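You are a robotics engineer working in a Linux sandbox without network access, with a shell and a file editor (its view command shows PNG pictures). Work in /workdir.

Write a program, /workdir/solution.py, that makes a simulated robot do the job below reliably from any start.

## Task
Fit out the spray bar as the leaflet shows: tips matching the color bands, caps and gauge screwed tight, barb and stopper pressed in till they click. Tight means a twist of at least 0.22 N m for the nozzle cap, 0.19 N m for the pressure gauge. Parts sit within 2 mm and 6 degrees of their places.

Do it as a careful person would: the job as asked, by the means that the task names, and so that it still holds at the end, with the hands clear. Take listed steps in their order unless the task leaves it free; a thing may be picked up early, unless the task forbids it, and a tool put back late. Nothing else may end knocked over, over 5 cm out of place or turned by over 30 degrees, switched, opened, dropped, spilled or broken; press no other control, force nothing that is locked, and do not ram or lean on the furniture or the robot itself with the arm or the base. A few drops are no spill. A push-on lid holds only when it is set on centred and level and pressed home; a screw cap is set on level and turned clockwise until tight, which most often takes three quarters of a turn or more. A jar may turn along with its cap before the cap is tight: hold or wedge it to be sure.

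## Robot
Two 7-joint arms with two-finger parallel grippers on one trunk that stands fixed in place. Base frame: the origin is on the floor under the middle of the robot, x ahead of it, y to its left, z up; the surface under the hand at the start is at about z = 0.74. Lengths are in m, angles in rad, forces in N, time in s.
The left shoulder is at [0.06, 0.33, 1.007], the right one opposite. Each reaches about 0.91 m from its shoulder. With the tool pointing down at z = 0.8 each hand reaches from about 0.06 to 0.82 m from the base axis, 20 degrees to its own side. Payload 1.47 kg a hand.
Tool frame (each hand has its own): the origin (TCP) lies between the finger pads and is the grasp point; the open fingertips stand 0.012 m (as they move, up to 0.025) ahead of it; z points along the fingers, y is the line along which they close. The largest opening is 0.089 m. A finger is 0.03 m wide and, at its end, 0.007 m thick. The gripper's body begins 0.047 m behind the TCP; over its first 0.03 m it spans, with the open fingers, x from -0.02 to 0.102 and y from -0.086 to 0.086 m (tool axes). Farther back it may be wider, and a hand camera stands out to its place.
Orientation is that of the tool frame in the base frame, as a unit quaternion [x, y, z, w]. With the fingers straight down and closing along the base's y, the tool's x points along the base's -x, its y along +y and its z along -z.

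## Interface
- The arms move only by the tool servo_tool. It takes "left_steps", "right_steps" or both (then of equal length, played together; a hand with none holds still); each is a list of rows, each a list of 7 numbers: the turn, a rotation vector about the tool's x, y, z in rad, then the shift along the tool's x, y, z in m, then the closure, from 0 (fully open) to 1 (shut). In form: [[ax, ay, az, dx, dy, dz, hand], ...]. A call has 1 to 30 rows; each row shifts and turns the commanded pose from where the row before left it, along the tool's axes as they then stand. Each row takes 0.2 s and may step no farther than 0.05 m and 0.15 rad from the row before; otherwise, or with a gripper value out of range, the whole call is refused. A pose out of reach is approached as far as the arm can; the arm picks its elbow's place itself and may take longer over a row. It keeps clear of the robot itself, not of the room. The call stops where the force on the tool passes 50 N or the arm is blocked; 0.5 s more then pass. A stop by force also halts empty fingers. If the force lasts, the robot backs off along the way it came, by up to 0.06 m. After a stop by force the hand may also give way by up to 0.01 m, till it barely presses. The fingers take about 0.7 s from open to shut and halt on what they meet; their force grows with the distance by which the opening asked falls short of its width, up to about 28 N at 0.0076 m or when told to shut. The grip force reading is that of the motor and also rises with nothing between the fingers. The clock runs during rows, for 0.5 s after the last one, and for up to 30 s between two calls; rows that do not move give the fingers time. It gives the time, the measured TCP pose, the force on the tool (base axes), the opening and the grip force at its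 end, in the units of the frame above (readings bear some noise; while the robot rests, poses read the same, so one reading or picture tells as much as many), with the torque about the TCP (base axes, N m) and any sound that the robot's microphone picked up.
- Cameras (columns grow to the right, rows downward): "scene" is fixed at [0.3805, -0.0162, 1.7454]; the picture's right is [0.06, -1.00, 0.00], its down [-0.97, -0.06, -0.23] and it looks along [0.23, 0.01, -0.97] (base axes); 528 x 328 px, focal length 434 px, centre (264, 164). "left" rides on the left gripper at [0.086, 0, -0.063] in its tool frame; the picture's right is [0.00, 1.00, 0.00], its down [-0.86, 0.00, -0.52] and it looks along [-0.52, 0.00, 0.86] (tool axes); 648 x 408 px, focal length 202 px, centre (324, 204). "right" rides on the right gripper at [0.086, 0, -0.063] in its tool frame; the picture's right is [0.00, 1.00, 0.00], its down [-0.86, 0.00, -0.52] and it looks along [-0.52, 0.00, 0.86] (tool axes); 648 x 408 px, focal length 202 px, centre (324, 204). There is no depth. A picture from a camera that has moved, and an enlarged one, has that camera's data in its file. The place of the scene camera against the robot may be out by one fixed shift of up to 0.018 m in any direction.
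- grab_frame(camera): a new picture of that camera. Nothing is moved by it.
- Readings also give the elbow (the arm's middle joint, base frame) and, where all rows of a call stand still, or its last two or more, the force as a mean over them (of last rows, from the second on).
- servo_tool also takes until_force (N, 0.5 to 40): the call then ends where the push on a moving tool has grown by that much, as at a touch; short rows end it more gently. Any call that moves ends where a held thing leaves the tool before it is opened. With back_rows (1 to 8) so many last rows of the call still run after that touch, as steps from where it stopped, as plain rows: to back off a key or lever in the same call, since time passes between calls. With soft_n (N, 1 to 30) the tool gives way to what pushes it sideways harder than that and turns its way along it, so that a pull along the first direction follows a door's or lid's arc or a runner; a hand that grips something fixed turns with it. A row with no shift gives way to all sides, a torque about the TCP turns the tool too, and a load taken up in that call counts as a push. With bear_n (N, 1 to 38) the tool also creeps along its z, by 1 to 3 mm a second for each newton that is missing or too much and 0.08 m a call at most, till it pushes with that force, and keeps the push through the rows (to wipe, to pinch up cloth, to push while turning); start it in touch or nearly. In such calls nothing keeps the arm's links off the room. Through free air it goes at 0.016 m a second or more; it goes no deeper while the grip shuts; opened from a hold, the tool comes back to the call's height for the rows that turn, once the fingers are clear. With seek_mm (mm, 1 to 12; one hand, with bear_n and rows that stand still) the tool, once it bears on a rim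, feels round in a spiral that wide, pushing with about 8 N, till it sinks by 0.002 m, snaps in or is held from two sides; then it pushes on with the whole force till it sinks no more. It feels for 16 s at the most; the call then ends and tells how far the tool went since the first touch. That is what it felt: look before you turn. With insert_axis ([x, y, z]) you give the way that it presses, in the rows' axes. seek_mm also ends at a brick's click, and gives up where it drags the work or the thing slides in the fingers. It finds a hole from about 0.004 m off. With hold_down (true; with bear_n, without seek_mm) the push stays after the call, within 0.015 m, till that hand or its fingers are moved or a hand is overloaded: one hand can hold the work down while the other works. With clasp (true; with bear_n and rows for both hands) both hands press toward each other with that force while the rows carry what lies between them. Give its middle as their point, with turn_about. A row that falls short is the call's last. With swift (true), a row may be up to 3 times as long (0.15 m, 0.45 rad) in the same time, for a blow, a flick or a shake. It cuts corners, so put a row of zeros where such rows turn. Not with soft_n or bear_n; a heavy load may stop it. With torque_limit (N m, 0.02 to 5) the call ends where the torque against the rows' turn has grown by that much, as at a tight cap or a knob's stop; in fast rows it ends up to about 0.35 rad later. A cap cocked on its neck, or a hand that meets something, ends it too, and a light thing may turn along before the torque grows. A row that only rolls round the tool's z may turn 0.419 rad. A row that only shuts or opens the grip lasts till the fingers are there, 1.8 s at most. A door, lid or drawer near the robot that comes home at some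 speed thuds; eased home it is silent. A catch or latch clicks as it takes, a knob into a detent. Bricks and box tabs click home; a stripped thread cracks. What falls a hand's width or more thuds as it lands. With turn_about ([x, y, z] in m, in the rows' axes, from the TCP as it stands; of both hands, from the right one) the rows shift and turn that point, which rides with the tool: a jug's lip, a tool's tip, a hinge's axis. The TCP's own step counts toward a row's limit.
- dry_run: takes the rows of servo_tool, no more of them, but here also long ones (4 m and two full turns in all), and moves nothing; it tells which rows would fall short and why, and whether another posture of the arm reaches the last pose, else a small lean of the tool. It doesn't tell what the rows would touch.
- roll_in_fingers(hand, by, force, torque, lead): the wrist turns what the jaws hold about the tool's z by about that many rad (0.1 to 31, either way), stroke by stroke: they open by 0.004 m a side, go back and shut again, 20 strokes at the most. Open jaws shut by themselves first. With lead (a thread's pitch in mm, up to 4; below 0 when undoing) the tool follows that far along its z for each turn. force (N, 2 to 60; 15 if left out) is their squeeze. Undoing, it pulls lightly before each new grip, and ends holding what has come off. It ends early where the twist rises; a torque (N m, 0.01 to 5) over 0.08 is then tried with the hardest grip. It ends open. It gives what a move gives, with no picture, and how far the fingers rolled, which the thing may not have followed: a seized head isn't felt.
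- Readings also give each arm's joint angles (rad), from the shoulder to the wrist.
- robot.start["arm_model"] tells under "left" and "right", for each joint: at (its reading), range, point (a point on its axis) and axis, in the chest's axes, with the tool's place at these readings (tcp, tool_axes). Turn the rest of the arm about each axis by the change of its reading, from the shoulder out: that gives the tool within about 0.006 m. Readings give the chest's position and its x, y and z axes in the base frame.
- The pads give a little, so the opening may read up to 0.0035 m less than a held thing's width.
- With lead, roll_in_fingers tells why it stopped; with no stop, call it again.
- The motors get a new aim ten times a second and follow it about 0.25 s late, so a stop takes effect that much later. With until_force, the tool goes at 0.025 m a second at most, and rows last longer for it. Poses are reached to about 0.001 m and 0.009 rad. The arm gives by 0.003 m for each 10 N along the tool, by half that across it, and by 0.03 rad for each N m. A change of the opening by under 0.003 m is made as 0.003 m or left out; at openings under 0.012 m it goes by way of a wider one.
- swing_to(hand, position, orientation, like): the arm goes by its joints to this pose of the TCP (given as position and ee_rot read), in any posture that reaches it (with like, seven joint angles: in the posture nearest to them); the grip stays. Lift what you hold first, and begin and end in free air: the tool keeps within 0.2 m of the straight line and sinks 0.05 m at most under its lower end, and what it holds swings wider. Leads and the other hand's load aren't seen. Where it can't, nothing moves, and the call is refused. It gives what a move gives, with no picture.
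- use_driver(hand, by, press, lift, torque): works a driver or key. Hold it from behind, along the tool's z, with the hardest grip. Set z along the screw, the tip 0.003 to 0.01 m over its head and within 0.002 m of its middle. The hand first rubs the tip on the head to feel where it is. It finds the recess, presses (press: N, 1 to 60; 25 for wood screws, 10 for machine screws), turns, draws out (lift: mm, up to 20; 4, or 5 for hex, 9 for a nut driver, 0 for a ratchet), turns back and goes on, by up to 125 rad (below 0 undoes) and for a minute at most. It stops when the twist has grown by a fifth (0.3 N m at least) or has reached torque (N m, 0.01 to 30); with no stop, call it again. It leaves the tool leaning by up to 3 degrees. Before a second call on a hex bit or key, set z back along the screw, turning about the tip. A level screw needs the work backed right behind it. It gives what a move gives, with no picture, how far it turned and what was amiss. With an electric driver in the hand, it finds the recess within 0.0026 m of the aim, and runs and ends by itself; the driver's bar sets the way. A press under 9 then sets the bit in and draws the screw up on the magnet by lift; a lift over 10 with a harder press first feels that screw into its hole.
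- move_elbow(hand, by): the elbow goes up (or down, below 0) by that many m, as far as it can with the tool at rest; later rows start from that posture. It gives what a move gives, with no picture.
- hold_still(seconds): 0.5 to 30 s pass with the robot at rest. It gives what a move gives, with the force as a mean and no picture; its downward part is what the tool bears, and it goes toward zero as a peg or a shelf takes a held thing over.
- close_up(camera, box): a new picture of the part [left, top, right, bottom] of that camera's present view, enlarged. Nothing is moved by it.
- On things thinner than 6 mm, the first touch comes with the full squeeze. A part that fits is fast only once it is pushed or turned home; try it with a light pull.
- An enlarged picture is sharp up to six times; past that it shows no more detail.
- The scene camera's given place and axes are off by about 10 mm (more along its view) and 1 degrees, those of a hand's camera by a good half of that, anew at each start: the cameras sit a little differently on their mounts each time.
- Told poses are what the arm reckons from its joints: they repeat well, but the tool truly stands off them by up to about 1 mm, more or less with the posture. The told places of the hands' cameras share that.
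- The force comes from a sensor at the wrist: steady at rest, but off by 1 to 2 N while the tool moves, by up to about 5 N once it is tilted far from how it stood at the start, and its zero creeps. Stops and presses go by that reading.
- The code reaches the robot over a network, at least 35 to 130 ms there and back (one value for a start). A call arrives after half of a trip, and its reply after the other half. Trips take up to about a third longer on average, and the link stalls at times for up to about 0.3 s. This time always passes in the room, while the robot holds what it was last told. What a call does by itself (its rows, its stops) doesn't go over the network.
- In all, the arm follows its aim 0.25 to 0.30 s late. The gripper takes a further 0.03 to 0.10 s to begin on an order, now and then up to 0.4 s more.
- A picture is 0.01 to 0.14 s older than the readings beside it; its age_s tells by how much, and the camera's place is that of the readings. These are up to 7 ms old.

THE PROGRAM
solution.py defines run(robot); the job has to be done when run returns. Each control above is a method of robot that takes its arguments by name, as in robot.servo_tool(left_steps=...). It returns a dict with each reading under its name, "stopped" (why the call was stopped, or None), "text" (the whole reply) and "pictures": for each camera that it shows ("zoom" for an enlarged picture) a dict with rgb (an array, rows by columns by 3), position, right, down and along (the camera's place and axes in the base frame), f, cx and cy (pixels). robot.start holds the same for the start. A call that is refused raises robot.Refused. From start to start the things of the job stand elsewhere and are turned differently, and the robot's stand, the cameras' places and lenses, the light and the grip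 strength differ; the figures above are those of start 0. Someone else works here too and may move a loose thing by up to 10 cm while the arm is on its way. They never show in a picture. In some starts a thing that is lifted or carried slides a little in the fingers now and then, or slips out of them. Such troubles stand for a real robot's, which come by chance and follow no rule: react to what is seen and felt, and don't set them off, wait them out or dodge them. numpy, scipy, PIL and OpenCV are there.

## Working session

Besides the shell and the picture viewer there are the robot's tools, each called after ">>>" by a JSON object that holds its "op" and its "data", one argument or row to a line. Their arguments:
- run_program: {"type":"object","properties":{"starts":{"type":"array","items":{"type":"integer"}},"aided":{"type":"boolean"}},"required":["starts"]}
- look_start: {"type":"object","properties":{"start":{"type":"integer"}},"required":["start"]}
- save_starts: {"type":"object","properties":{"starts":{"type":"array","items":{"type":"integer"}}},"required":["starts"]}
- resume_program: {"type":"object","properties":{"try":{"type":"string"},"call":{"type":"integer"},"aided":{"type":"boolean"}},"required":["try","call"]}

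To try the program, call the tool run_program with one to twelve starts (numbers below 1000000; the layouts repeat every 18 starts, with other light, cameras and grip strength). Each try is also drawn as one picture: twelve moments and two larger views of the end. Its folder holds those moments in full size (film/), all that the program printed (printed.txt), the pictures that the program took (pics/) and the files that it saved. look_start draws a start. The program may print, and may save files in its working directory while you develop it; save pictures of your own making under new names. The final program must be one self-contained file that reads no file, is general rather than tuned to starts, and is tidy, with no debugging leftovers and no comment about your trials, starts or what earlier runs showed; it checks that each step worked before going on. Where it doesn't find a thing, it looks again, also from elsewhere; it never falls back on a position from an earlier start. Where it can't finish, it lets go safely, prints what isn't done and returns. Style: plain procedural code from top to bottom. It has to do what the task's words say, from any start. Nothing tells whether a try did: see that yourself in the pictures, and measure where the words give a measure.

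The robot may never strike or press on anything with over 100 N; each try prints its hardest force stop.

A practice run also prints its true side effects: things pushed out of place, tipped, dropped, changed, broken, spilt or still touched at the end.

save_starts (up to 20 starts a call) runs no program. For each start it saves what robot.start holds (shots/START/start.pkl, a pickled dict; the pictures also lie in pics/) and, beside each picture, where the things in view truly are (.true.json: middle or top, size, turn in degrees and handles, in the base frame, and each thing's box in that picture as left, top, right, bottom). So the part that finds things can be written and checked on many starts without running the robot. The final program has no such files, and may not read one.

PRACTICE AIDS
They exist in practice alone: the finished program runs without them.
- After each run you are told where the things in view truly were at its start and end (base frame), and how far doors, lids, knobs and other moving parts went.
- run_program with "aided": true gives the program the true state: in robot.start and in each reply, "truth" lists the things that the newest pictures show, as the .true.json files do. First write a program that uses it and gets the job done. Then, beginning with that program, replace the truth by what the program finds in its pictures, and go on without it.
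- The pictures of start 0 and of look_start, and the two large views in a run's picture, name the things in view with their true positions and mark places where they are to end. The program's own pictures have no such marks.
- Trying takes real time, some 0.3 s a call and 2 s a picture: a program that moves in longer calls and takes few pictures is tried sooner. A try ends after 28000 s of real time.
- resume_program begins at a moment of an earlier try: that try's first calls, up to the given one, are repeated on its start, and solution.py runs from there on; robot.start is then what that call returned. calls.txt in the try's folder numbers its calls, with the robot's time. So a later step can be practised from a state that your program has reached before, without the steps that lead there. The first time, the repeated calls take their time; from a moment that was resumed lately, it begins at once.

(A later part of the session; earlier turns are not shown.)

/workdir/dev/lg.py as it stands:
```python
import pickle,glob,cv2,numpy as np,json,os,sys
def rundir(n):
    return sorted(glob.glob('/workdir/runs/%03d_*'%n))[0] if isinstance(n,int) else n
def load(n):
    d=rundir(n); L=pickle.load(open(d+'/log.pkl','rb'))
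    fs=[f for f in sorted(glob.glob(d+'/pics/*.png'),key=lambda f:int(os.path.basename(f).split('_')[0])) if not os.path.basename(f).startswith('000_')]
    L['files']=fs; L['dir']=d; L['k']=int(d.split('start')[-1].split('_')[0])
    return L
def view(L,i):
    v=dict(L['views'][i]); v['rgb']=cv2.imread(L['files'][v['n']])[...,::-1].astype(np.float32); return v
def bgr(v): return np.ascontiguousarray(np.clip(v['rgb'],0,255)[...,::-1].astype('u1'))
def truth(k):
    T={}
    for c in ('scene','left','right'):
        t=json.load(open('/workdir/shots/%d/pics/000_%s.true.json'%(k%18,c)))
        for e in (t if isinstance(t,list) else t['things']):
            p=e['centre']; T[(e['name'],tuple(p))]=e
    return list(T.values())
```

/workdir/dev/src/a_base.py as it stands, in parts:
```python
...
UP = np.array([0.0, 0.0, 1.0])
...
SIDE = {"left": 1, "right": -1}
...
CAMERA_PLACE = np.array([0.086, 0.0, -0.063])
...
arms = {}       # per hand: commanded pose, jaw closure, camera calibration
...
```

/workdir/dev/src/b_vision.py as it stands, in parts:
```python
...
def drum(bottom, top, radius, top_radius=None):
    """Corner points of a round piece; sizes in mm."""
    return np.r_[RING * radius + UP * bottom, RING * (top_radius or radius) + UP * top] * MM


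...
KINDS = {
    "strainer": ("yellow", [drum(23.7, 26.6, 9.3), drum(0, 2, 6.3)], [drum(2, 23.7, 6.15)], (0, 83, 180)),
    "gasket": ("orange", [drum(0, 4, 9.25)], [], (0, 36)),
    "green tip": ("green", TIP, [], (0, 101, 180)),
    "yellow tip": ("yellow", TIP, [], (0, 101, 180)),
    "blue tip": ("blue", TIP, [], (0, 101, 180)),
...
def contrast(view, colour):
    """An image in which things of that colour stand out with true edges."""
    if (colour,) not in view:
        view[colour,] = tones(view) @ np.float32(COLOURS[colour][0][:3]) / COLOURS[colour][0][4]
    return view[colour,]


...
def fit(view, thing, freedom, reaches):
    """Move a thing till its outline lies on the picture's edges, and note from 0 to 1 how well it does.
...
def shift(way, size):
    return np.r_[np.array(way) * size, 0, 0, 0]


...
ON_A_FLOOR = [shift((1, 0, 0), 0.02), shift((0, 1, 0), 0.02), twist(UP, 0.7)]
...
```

View /workdir/v/a.png

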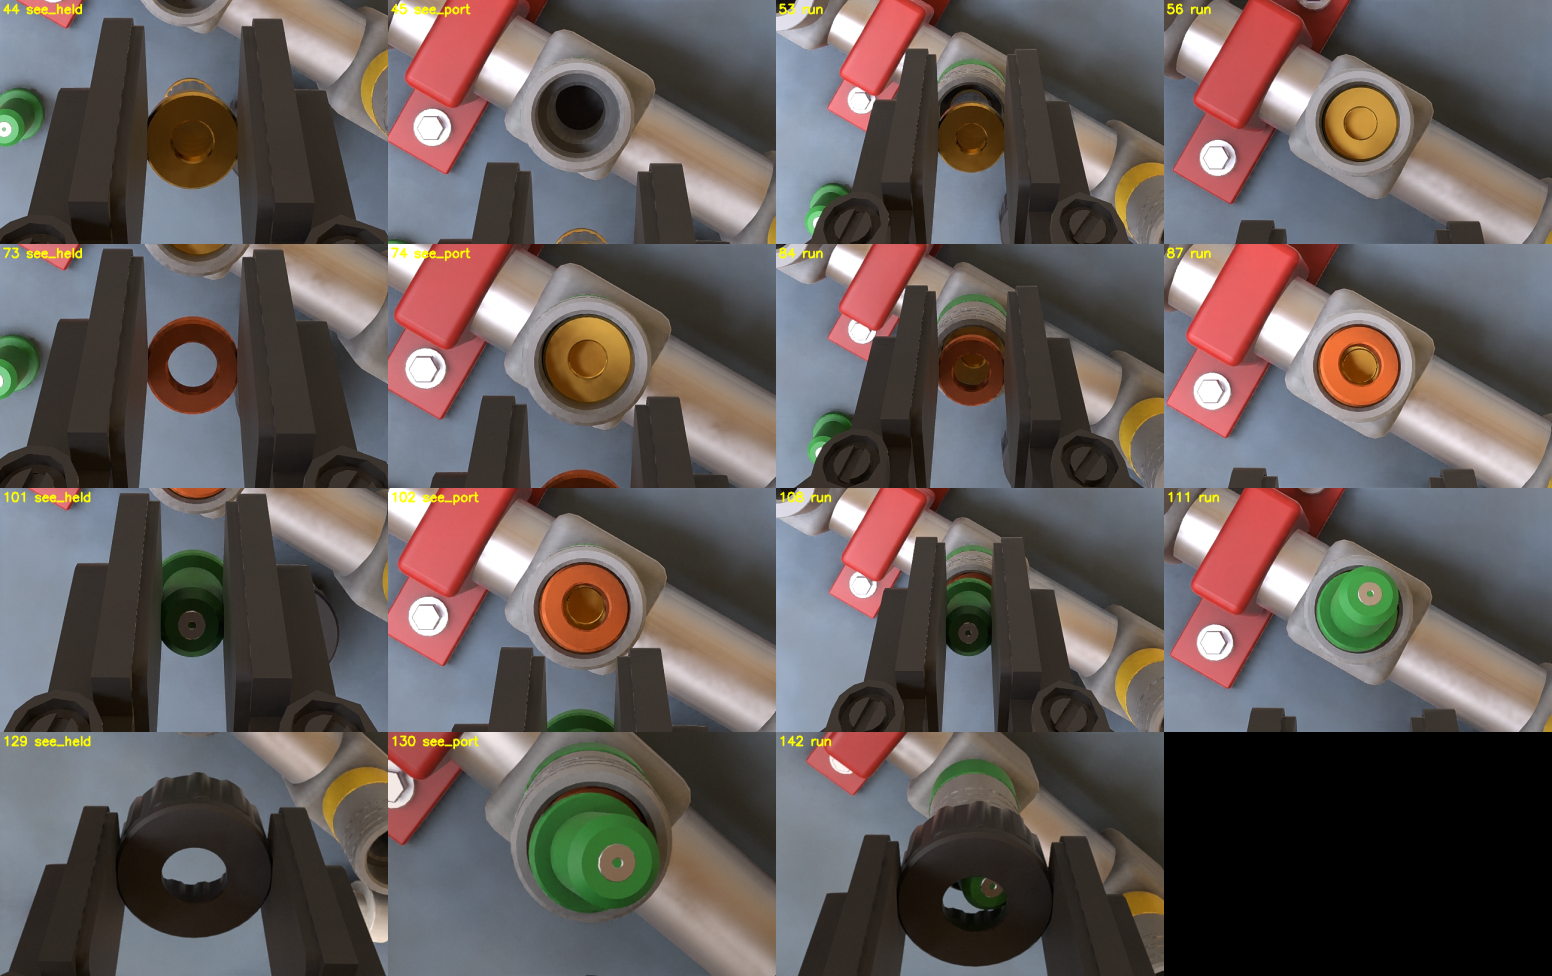

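```bash
cd /workdir && ls runs/011_start0 runs/011_start0/film; cat > dev/t10.py <<'EOF'
exec(open('/workdir/dev/vz.py').read())
L=load(11)
for h in SIDE: arms[h]=L['arms'][h]
V={v['call']:i for i,v in enumerate(L['views'])}
FREE=ON_A_FLOOR[:2]+[shift(UP,0.02)]
def circ(call,colour,r,z,xy=(0.70,0.09),sign=1,free=True):
    v=view(L,V[call]); KINDS['c']=(colour,[drum(0,0,r)],[],())
    if sign<0: v[colour,]=-contrast(v,colour)
    t=fit(v,dict(kind='c',foot=np.r_[xy,z],axes=np.eye(3)),ON_A_FLOOR[:2],(2,1,.5))
    t=fit(v,t,FREE,(.6,.4,.3,.3))
    d=v['eye'][2]-t['foot'][2]
    print(call,colour,r,(t['foot']*1e3).round(2),'r at z0: %.2f'%(r*(v['eye'][2]-z)/d),'eye',(v['eye']*1e3).round(1),round(t['match'],2))
for c in (45,74,102,56,87):
    circ(c,'dark',9.6,0.819)
circ(45,'dark',6.8,0.81)
for c in (56,74): circ(c,'yellow',9.3,0.8133)
for c in (87,102): circ(c,'orange',9.25,0.8173)
for h in SIDE: print(h,(arms[h]['eye']-CAMERA_PLACE)*1e3)
v=view(L,V[45]); 
im=cv2.resize(bgr(v)[80:300,210:430],None,fx=3,fy=3,interpolation=cv2.INTER_CUBIC)
v=view(L,V[87]); im2=cv2.resize(bgr(v)[90:310,215:435],None,fx=3,fy=3,interpolation=cv2.INTER_CUBIC)
cv2.imwrite('/workdir/v/a.png',np.hstack([im,im2]))
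EOF
python3 dev/t10.py
```

```text
runs/011_start0:
calls.txt
film
film.png
log.pkl
pics
printed.txt
solution.py

runs/011_start0/film:
00_0s.png
01_23s.png
02_34s.png
03_54s.png
04_66s.png
05_85s.png
06_104s.png
07_126s.png
08_142s.png
09_170s.png
10_195s.png
11_227s.png
45 dark 9.6 [698.23  90.42 818.48] r at z0: 9.57 eye [711.4  96.7 981.9] 0.82
74 dark 9.6 [698.78  90.35 818.49] r at z0: 9.57 eye [712.1  98.6 962.4] 0.61
102 dark 9.6 [698.46  90.67 818.27] r at z0: 9.55 eye [711.7  98.5 968. ] 0.83
56 dark 9.6 [698.12  90.46 817.89] r at z0: 9.54 eye [694.1  87.5 990.6] 0.73
87 dark 9.6 [698.02  90.24 818.24] r at z0: 9.56 eye [701.3  92.7 983.8] 0.77
45 dark 6.8 [700.96  90.24 811.23] r at z0: 6.85 eye [711.4  96.7 981.9] 0.62
56 yellow 9.3 [698.08  90.12 810.46] r at z0: 9.15 eye [694.1  87.5 990.6] 0.99
74 yellow 9.3 [698.56  89.88 809.96] r at z0: 9.10 eye [712.1  98.6 962.4] 0.99
87 orange 9.25 [698.14  90.27 822.18] r at z0: 9.53 eye [701.3  92.7 983.8] 0.88
102 orange 9.25 [698.85  90.81 821.7 ] r at z0: 9.53 eye [711.7  98.5 968. ] 0.86
left [-7.50888224 -2.27255661  3.80162572]
right [ 2.85160497 -0.15118802 -5.07008441]
```

View /workdir/v/a.png

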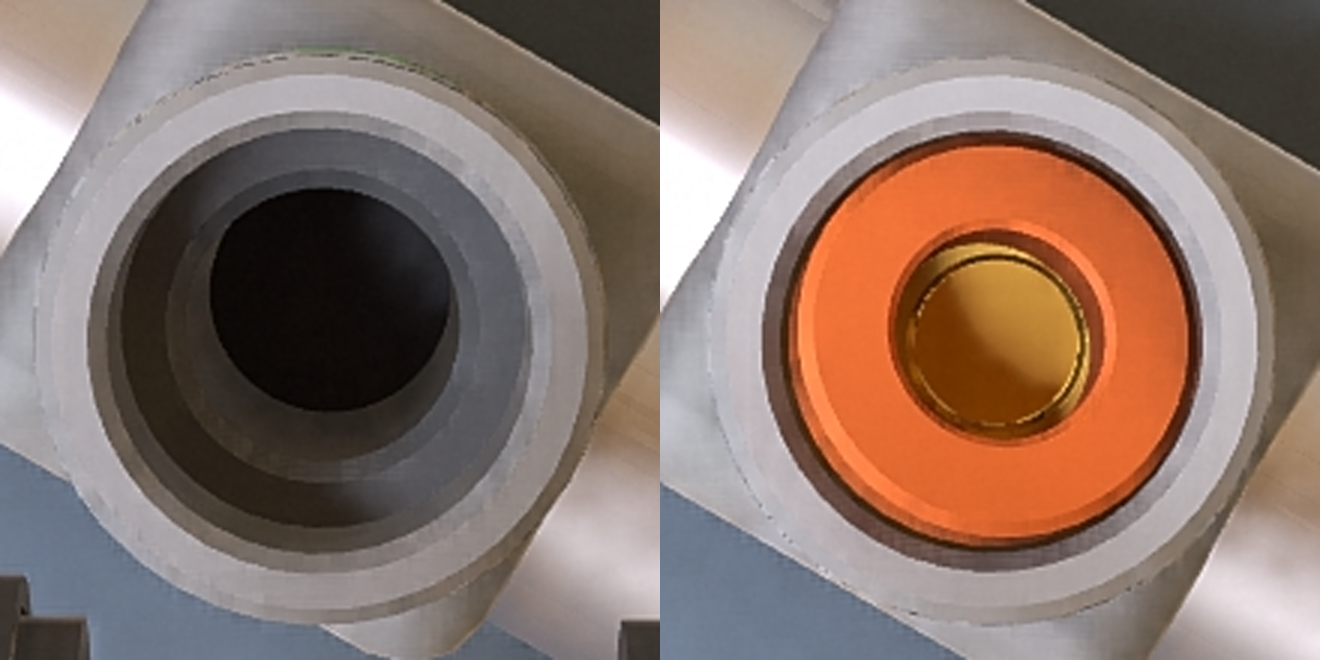

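```bash
cd /workdir; ls; ls dev dev/src; wc -l dev/src/*.py dev/x1.py; cat dev/src/a_base.py
```

```text
dev
pics
runs
shots
solution.py
start0
v
dev:
calls.py
e1.py
e2.py
e3.py
e4.py
e5.py
e6.py
e7.py
e8.py
f1.py
f2.py
f3.py
f4.py
fing9.pkl
g1.py
lg.py
mk.sh
mont.py
off.py
pics.py
rect.py
src
t1.py
t10.py
t2.py
t3.py
t4.py
t5.py
t6.py
t7.py
t8.py
t9.py
vz.py
x1.py
xlib.py

dev/src:
a_base.py
b_vision.py
c_plan.py
d_look.py
e_job.py
z_log.py
  339 dev/src/a_base.py
  458 dev/src/b_vision.py
  181 dev/src/c_plan.py
   62 dev/src/d_look.py
   91 dev/src/e_job.py
   30 dev/src/z_log.py
   44 dev/x1.py
 1205 total
"""Fit out the spray bar: strainers, gaskets, tips, caps, gauge, then barb and stopper.

Every part is found and measured with the hand cameras.  The bar may stand beyond the reach of an
upright tool, so the hands work leaning outward, camera on top, and hold the parts at that slant.
A tool pose is a place, a heading (where the camera side points) and a lean; the jaws close level.
Lengths are in metres and angles in radians, except where a name or a comment says mm.
"""
import cv2
import numpy as np
from scipy.ndimage import gaussian_filter1d, map_coordinates
from scipy.optimize import linear_sum_assignment
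from scipy.spatial.transform import Rotation

MM = 0.001
DEG = np.pi / 180
UP = np.array([0.0, 0.0, 1.0])
TABLE = 0.74
TRAVEL_Z = 0.91
SIDE = {"left": 1, "right": -1}
OTHER = {"left": "right", "right": "left"}
FULL_OPEN = 0.0888
CAMERA_PLACE = np.array([0.086, 0.0, -0.063])
CAMERA_AXES = np.array([[0.0, -0.856, -0.517], [1.0, 0.0, 0.0], [0.0, -0.517, 0.856]])

arms = {}       # per hand: commanded pose, jaw closure, camera calibration
world = {}      # the robot, its last readings, and what has been seen of the table


class Trouble(Exception):
    """A step did not work out; the text says how."""


# ---------------------------------------------------------------- geometry

def unit(v):
    return v / np.linalg.norm(v, axis=-1, keepdims=True)


def level(heading):
    return np.array([np.cos(heading), np.sin(heading), 0.0])


def wrap(angle):
    return (angle + np.pi) % (2 * np.pi) - np.pi


def across(a, b):
    """Distance between two places, seen from above."""
    return float(np.hypot(a[0] - b[0], a[1] - b[1]))


def tool_axes(heading, lean):
    x = np.cos(lean) * level(heading) + np.sin(lean) * UP
    z = np.sin(lean) * level(heading) - np.cos(lean) * UP
    return np.column_stack([x, np.cross(z, x), z])


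def shoulder(hand):
    return np.array([0.06, 0.33 * SIDE[hand], 1.007])


def outward(hand, place):
    """Heading from the shoulder to a place."""
    way = place - shoulder(hand)
    return float(np.arctan2(way[1], way[0]))


def fingertip(opening):
    """How far the fingertips stand ahead of the TCP; they swing on links of 55 mm."""
    return np.sqrt(0.055 ** 2 - (opening / 2 - 0.009) ** 2) - 0.0299


# ---------------------------------------------------------------- motion

def ask(control, **arguments):
    reply = getattr(world["robot"], control)(**arguments)
    if "left_position" in reply:
        world["readings"] = reply
    return reply


def reading(hand, name):
    return np.array(world["readings"][hand + "_" + name])


def tool_pose(hand):
    return reading(hand, "position"), Rotation.from_quat(reading(hand, "ee_rot")).as_matrix()


def opening(hand):
    return float(reading(hand, "gripper_width"))


def take_stock(hand):
    """Start the commanded pose anew from the measured one."""
    arm = arms[hand]
    arm["place"], arm["axes"] = tool_pose(hand)
    x, y, z = arm["axes"].T
    arm["heading"] += wrap(np.arctan2(y[0], -y[1]) - arm["heading"])
    arm["lean"] = float(np.arctan2(x[2], -z[2]))


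def leg(start, end, stride=0.035, turn=0.12):
    """Poses along a straight way between two poses, eased at both ends."""
    span = max(np.linalg.norm(end[0] - start[0]) / stride, np.hypot(end[1] - start[1], end[2] - start[2]) / turn)
    count = max(1, int(np.ceil(span)))
    pace = np.ones(count) if count < 2 else np.r_[0.5, np.ones(count - 1), 0.5]
    return [tuple(a + share * (b - a) for a, b in zip(start, end)) for share in np.cumsum(pace) / pace.sum()]


def commanded(hand):
    return arms[hand]["place"], arms[hand]["heading"], arms[hand]["lean"]


def rows_for(hand, poses):
    place, axes = arms[hand]["place"], arms[hand]["axes"]
    rows = []
    for next_place, heading, lean in poses:
        next_axes = tool_axes(heading, lean)
        turn = Rotation.from_matrix(axes.T @ next_axes).as_rotvec()
        rows.append(np.r_[turn, axes.T @ (next_place - place), arms[hand]["closure"]].tolist())
        place, axes = next_place, next_axes
    return rows


def follow(hand, poses, **options):
    """Play the poses; returns why the robot stopped short, or None."""
    for first in range(0, len(poses), 30):
        batch = poses[first:first + 30]
        reply = ask("servo_tool", **{hand + "_steps": rows_for(hand, batch)}, **options)
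        place, heading, lean = batch[-1]
        arms[hand].update(place=place, heading=heading, lean=lean, axes=tool_axes(heading, lean))
        if reply["stopped"]:
            take_stock(hand)
            return reply["stopped"]
    return None


def off_pose(hand):
    """Whether the tool stands clearly off its commanded pose."""
    place, axes = tool_pose(hand)
    turn = Rotation.from_matrix(axes.T @ arms[hand]["axes"]).magnitude()
    return np.linalg.norm(place - arms[hand]["place"]) > 3 * MM or turn > 1.5 * DEG


def wrist_places(hand, places, axes):
    """Where the wrist's middle is for these tool poses."""
    along = axes[..., 2]
    flange = places - 0.247 * along
    back = shoulder(hand) - flange
    return flange + 0.076 * unit(back - along * (back * along).sum(-1, keepdims=True))


def stretch(hand, places, axes):
    """Distance from shoulder to wrist; the arm is straight at 0.649."""
    return np.linalg.norm(wrist_places(hand, places, axes) - shoulder(hand), axis=-1)


def within_reach(hand, pose):
    """The pose, drawn toward the shoulder as far as need be."""
    place, heading, lean = pose
    while stretch(hand, place, tool_axes(heading, lean)) > 0.638:
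        place = place - 0.003 * level(outward(hand, place))
    return place, heading, lean


def unwound(hand, pose):
    """The same pose with its heading counted so that the wrist is twisted least."""
    straight = outward(hand, pose[0])
    return pose[0], straight + wrap(pose[1] - straight), pose[2]


def raised(pose, by):
    return pose[0] + UP * by, pose[1], pose[2]


def travel(hand, pose):
    """Go straight up and then across, above everything, to a pose or to the place over it."""
    end = unwound(hand, raised(pose, max(0, TRAVEL_Z - pose[0][2])))
    for _ in range(3):
        start = commanded(hand)
        top = raised(start, max(0, TRAVEL_Z - start[0][2]))
        crossing = [within_reach(hand, step) for step in leg(top, end, 0.03, 0.1)[:-1]] + [end]
        way = leg(start, top, 0.025) + [step for a, b in zip([top] + crossing, crossing)
                                        for step in (leg(a, b) if np.linalg.norm(a[0] - b[0]) > 0.045 else [b])]
        stopped = follow(hand, way)
        if stopped:
            raise Trouble("the %s arm stopped on its way: %s" % (hand, stopped))
        if not off_pose(hand):
            return
        take_stock(hand)
    raise Trouble("the %s arm does not reach its pose" % hand)


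def creep(hand, place, force=5.0, slow=4 * MM):
    """Move straight to a place, the last bit slowly, and stop at a touch; returns whether one came."""
    start, heading, lean = commanded(hand)
    length = np.linalg.norm(place - start) + 1e-9
    fast = max(0, length - slow)
    marks = np.r_[np.linspace(0, fast, int(np.ceil(fast / (5 * MM))) + 1)[1:],
                  np.linspace(fast, length, int(np.ceil((length - fast) / MM)) + 1)[1:]]
    return follow(hand, [(start + (place - start) * mark / length, heading, lean) for mark in marks], until_force=force) is not None


def set_jaws(hand, gap):
    """Open or shut the jaws to that gap; returns the opening reached."""
    arms[hand]["closure"] = float(np.clip(1 - gap / FULL_OPEN, 0, 1))
    ask("servo_tool", **{hand + "_steps": [[0.0] * 6 + [arms[hand]["closure"]]]})
    return opening(hand)


def park(hand):
    travel(hand, (np.array([0.42, 0.50 * SIDE[hand], 1.0]), 20 * DEG * SIDE[hand], 10 * DEG))


# ---------------------------------------------------------------- pictures

def take_view(hand, box):
    """An enlarged picture from a hand camera, with the camera's calibrated pose."""
    picture = ask("close_up", camera=hand, box=[int(round(side)) for side in box])["pictures"]["zoom"]
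    place, axes = tool_pose(hand)
    arm = arms[hand]
    return {"rgb": picture["rgb"].astype(np.float32), "f": picture["f"],
            "centre": np.array([picture["cx"], picture["cy"]]), "hand": hand,
            "eye": place + axes @ arm["eye"], "axes": axes @ arm["eye_axes"],
            "tool": (place, axes), "opening": opening(hand)}


def project(view, points):
    local = (points - view["eye"]) @ view["axes"]
    return view["centre"] + view["f"] * local[..., :2] / local[..., 2:]


def on_plane(view, pixels, height):
    """Where the sight lines through these pixels meet a level plane."""
    flat = (np.asarray(pixels, float) - view["centre"]) / view["f"]
    rays = np.concatenate([flat, np.ones_like(flat[..., :1])], -1) @ view["axes"].T
    return view["eye"] + rays * (height - view["eye"][2]) / np.minimum(rays[..., 2:], -1e-3)


def view_of(hand, point, zoom):
    """A picture enlarged around a point of the room."""
    place, axes = tool_pose(hand)
    lens = world["robot"].start["pictures"][hand]
    local = ((point - place) @ axes - arms[hand]["eye"]) @ arms[hand]["eye_axes"]
    size = np.array(lens["rgb"].shape[1::-1])
    half = size / 2 / zoom
    middle = np.clip(np.array([lens["cx"], lens["cy"]]) + lens["f"] * local[:2] / local[2], half, size - half)
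    return take_view(hand, np.r_[middle - half, middle + half])


def sample(image, pixels):
    return map_coordinates(image, [pixels[..., 1] - 0.5, pixels[..., 0] - 0.5], order=1, mode="nearest")


def in_picture(view, pixels, border):
    return ((pixels > border) & (pixels < np.array(view["rgb"].shape[1::-1]) - border)).all(-1)


def find_edges(image, pixels, normals, reach):
    """Along each normal, the offset and the steepness of the image's steepest fall."""
    offsets = np.arange(-reach - 3, reach + 3.01, 0.5)
    profiles = sample(image, pixels[:, None] + offsets[:, None] * normals[:, None])
    fall = -2 * gaussian_filter1d(profiles, 2.0, axis=1, order=1)[:, 5:-5]
    best = fall[:, 1:-1].argmax(1) + 1
    before, peak, after = (fall[np.arange(len(best)), best + k] for k in (-1, 0, 1))
    fine = np.clip(0.5 * (before - after) / np.minimum(before - 2 * peak + after, -1e-9), -1, 1)
    return offsets[5:-5][best] + 0.5 * fine, peak * ((peak >= before) & (peak >= after))


def edge_equations(view, image, points, normals, pivot, reach, least):
    """How a shift and a turn about the pivot move an outline toward the picture's edges.

    Returns one row of six factors (pixels per metre and per radian) and one miss in pixels for
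    each outline point that has an edge within reach.
    """
    pixels = project(view, points)
    misses, steepness = find_edges(image, pixels, normals, reach)
    local = (points - view["eye"]) @ view["axes"]
    pull = np.column_stack([normals, -(normals * local[:, :2]).sum(1) / local[:, 2]])
    pull = (pull * view["f"] / local[:, 2:]) @ view["axes"].T
    good = (steepness > least) & in_picture(view, pixels, 4)
    return np.column_stack([pull, np.cross(points - pivot, pull)])[good], misses[good]


def robust_step(rows, misses, prior_rows, prior_misses, scale):
    """Least squares that lets stray edges go; the prior rows come in units of their spread."""
    step = np.zeros(rows.shape[1])
    for spread in (4 * scale, 2 * scale, scale, scale, scale):
        weights = 1 / (1 + ((misses - rows @ step) / spread) ** 2)
        step = np.linalg.solve((rows.T * weights) @ rows + prior_rows.T @ prior_rows,
                               (rows.T * weights) @ misses + prior_rows.T @ prior_misses)
    return step


# ---------------------------------------------------------------- camera calibration

def finger_outline(view):
    """Points on the finger edges that a hand's camera sees, and their normals in the picture."""
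    face, tip = view["opening"] / 2, fingertip(view["opening"])
    lines = []
    for side in (-1, 1):
        lines += [((x, side * face, tip - 0.75 * MM), (1, 0, 0), (0, -side, 0))
                  for x in np.linspace(-10, 10, 14) * MM]
        lines += [((-14.7 * MM, side * face, tip - back), (0, 0, 1), (0, -side, 0))
                  for back in np.linspace(5, 32, 18) * MM]
        lines += [((14.8 * MM, side * (face + out), tip - 0.9 * MM), (0, 1, 0), (0, 0, 1))
                  for out in np.linspace(2.5, 5.2, 6) * MM]
        lines += [((15.7 * MM, side * (face + 6.8 * MM), tip - back), (0, 0, 1), (0, side, 0))
                  for back in np.linspace(5, 18, 12) * MM if face > 30 * MM]
    points, tangents, outwards = (np.array(column, float) for column in zip(*lines))
    pixels = project(view, points)
    along = project(view, points + 0.1 * MM * tangents) - pixels
    normals = unit(np.column_stack([along[:, 1], -along[:, 0]]))
    side = np.sign(((project(view, points + 0.1 * MM * outwards) - pixels) * normals).sum(1))
    return points, normals * side[:, None]


def calibrate(hand):
    """Find how the camera sits on the hand from its view of the hand's own fingers."""
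    views = []
    for gap, boxes in ((0.02, [(243, 204, 405, 306)]), (FULL_OPEN, [(170, 220, 332, 322), (316, 220, 478, 322)])):
        set_jaws(hand, gap)
        views += [take_view(hand, box) for box in boxes]
    eye, axes = CAMERA_PLACE, unit(CAMERA_AXES.T).T
    pivot = np.array([0.0, 0.0, 0.015])
    for reach in (70, 50, 30, 16, 8, 4, 3, 3):
        found = []
        for view in views:
            view = dict(view, eye=eye, axes=axes)
            darkness = -view["rgb"][..., 2] / np.percentile(view["rgb"][..., 2], 75)
            found.append(edge_equations(view, darkness, *finger_outline(view), pivot, reach, 0.06))
        rows, misses = (np.concatenate(column) for column in zip(*found))
        steady = np.diag([1 / 0.01] * 3 + [1 / (0.1 * DEG if reach > 20 else 2 * DEG)] * 3) * max(1, reach / 4)
        step = robust_step(rows, misses, steady, np.zeros(6), max(0.4, reach / 12))
        back = Rotation.from_rotvec(-step[3:]).as_matrix()
        eye, axes = pivot + back @ (eye - pivot - step[:3]), back @ axes
    arms[hand].update(eye=eye, eye_axes=axes, table=np.median(chroma(views[0]["rgb"][:80]), (0, 1)))
    return np.sum(np.abs(misses) < 1.5) > 100
```

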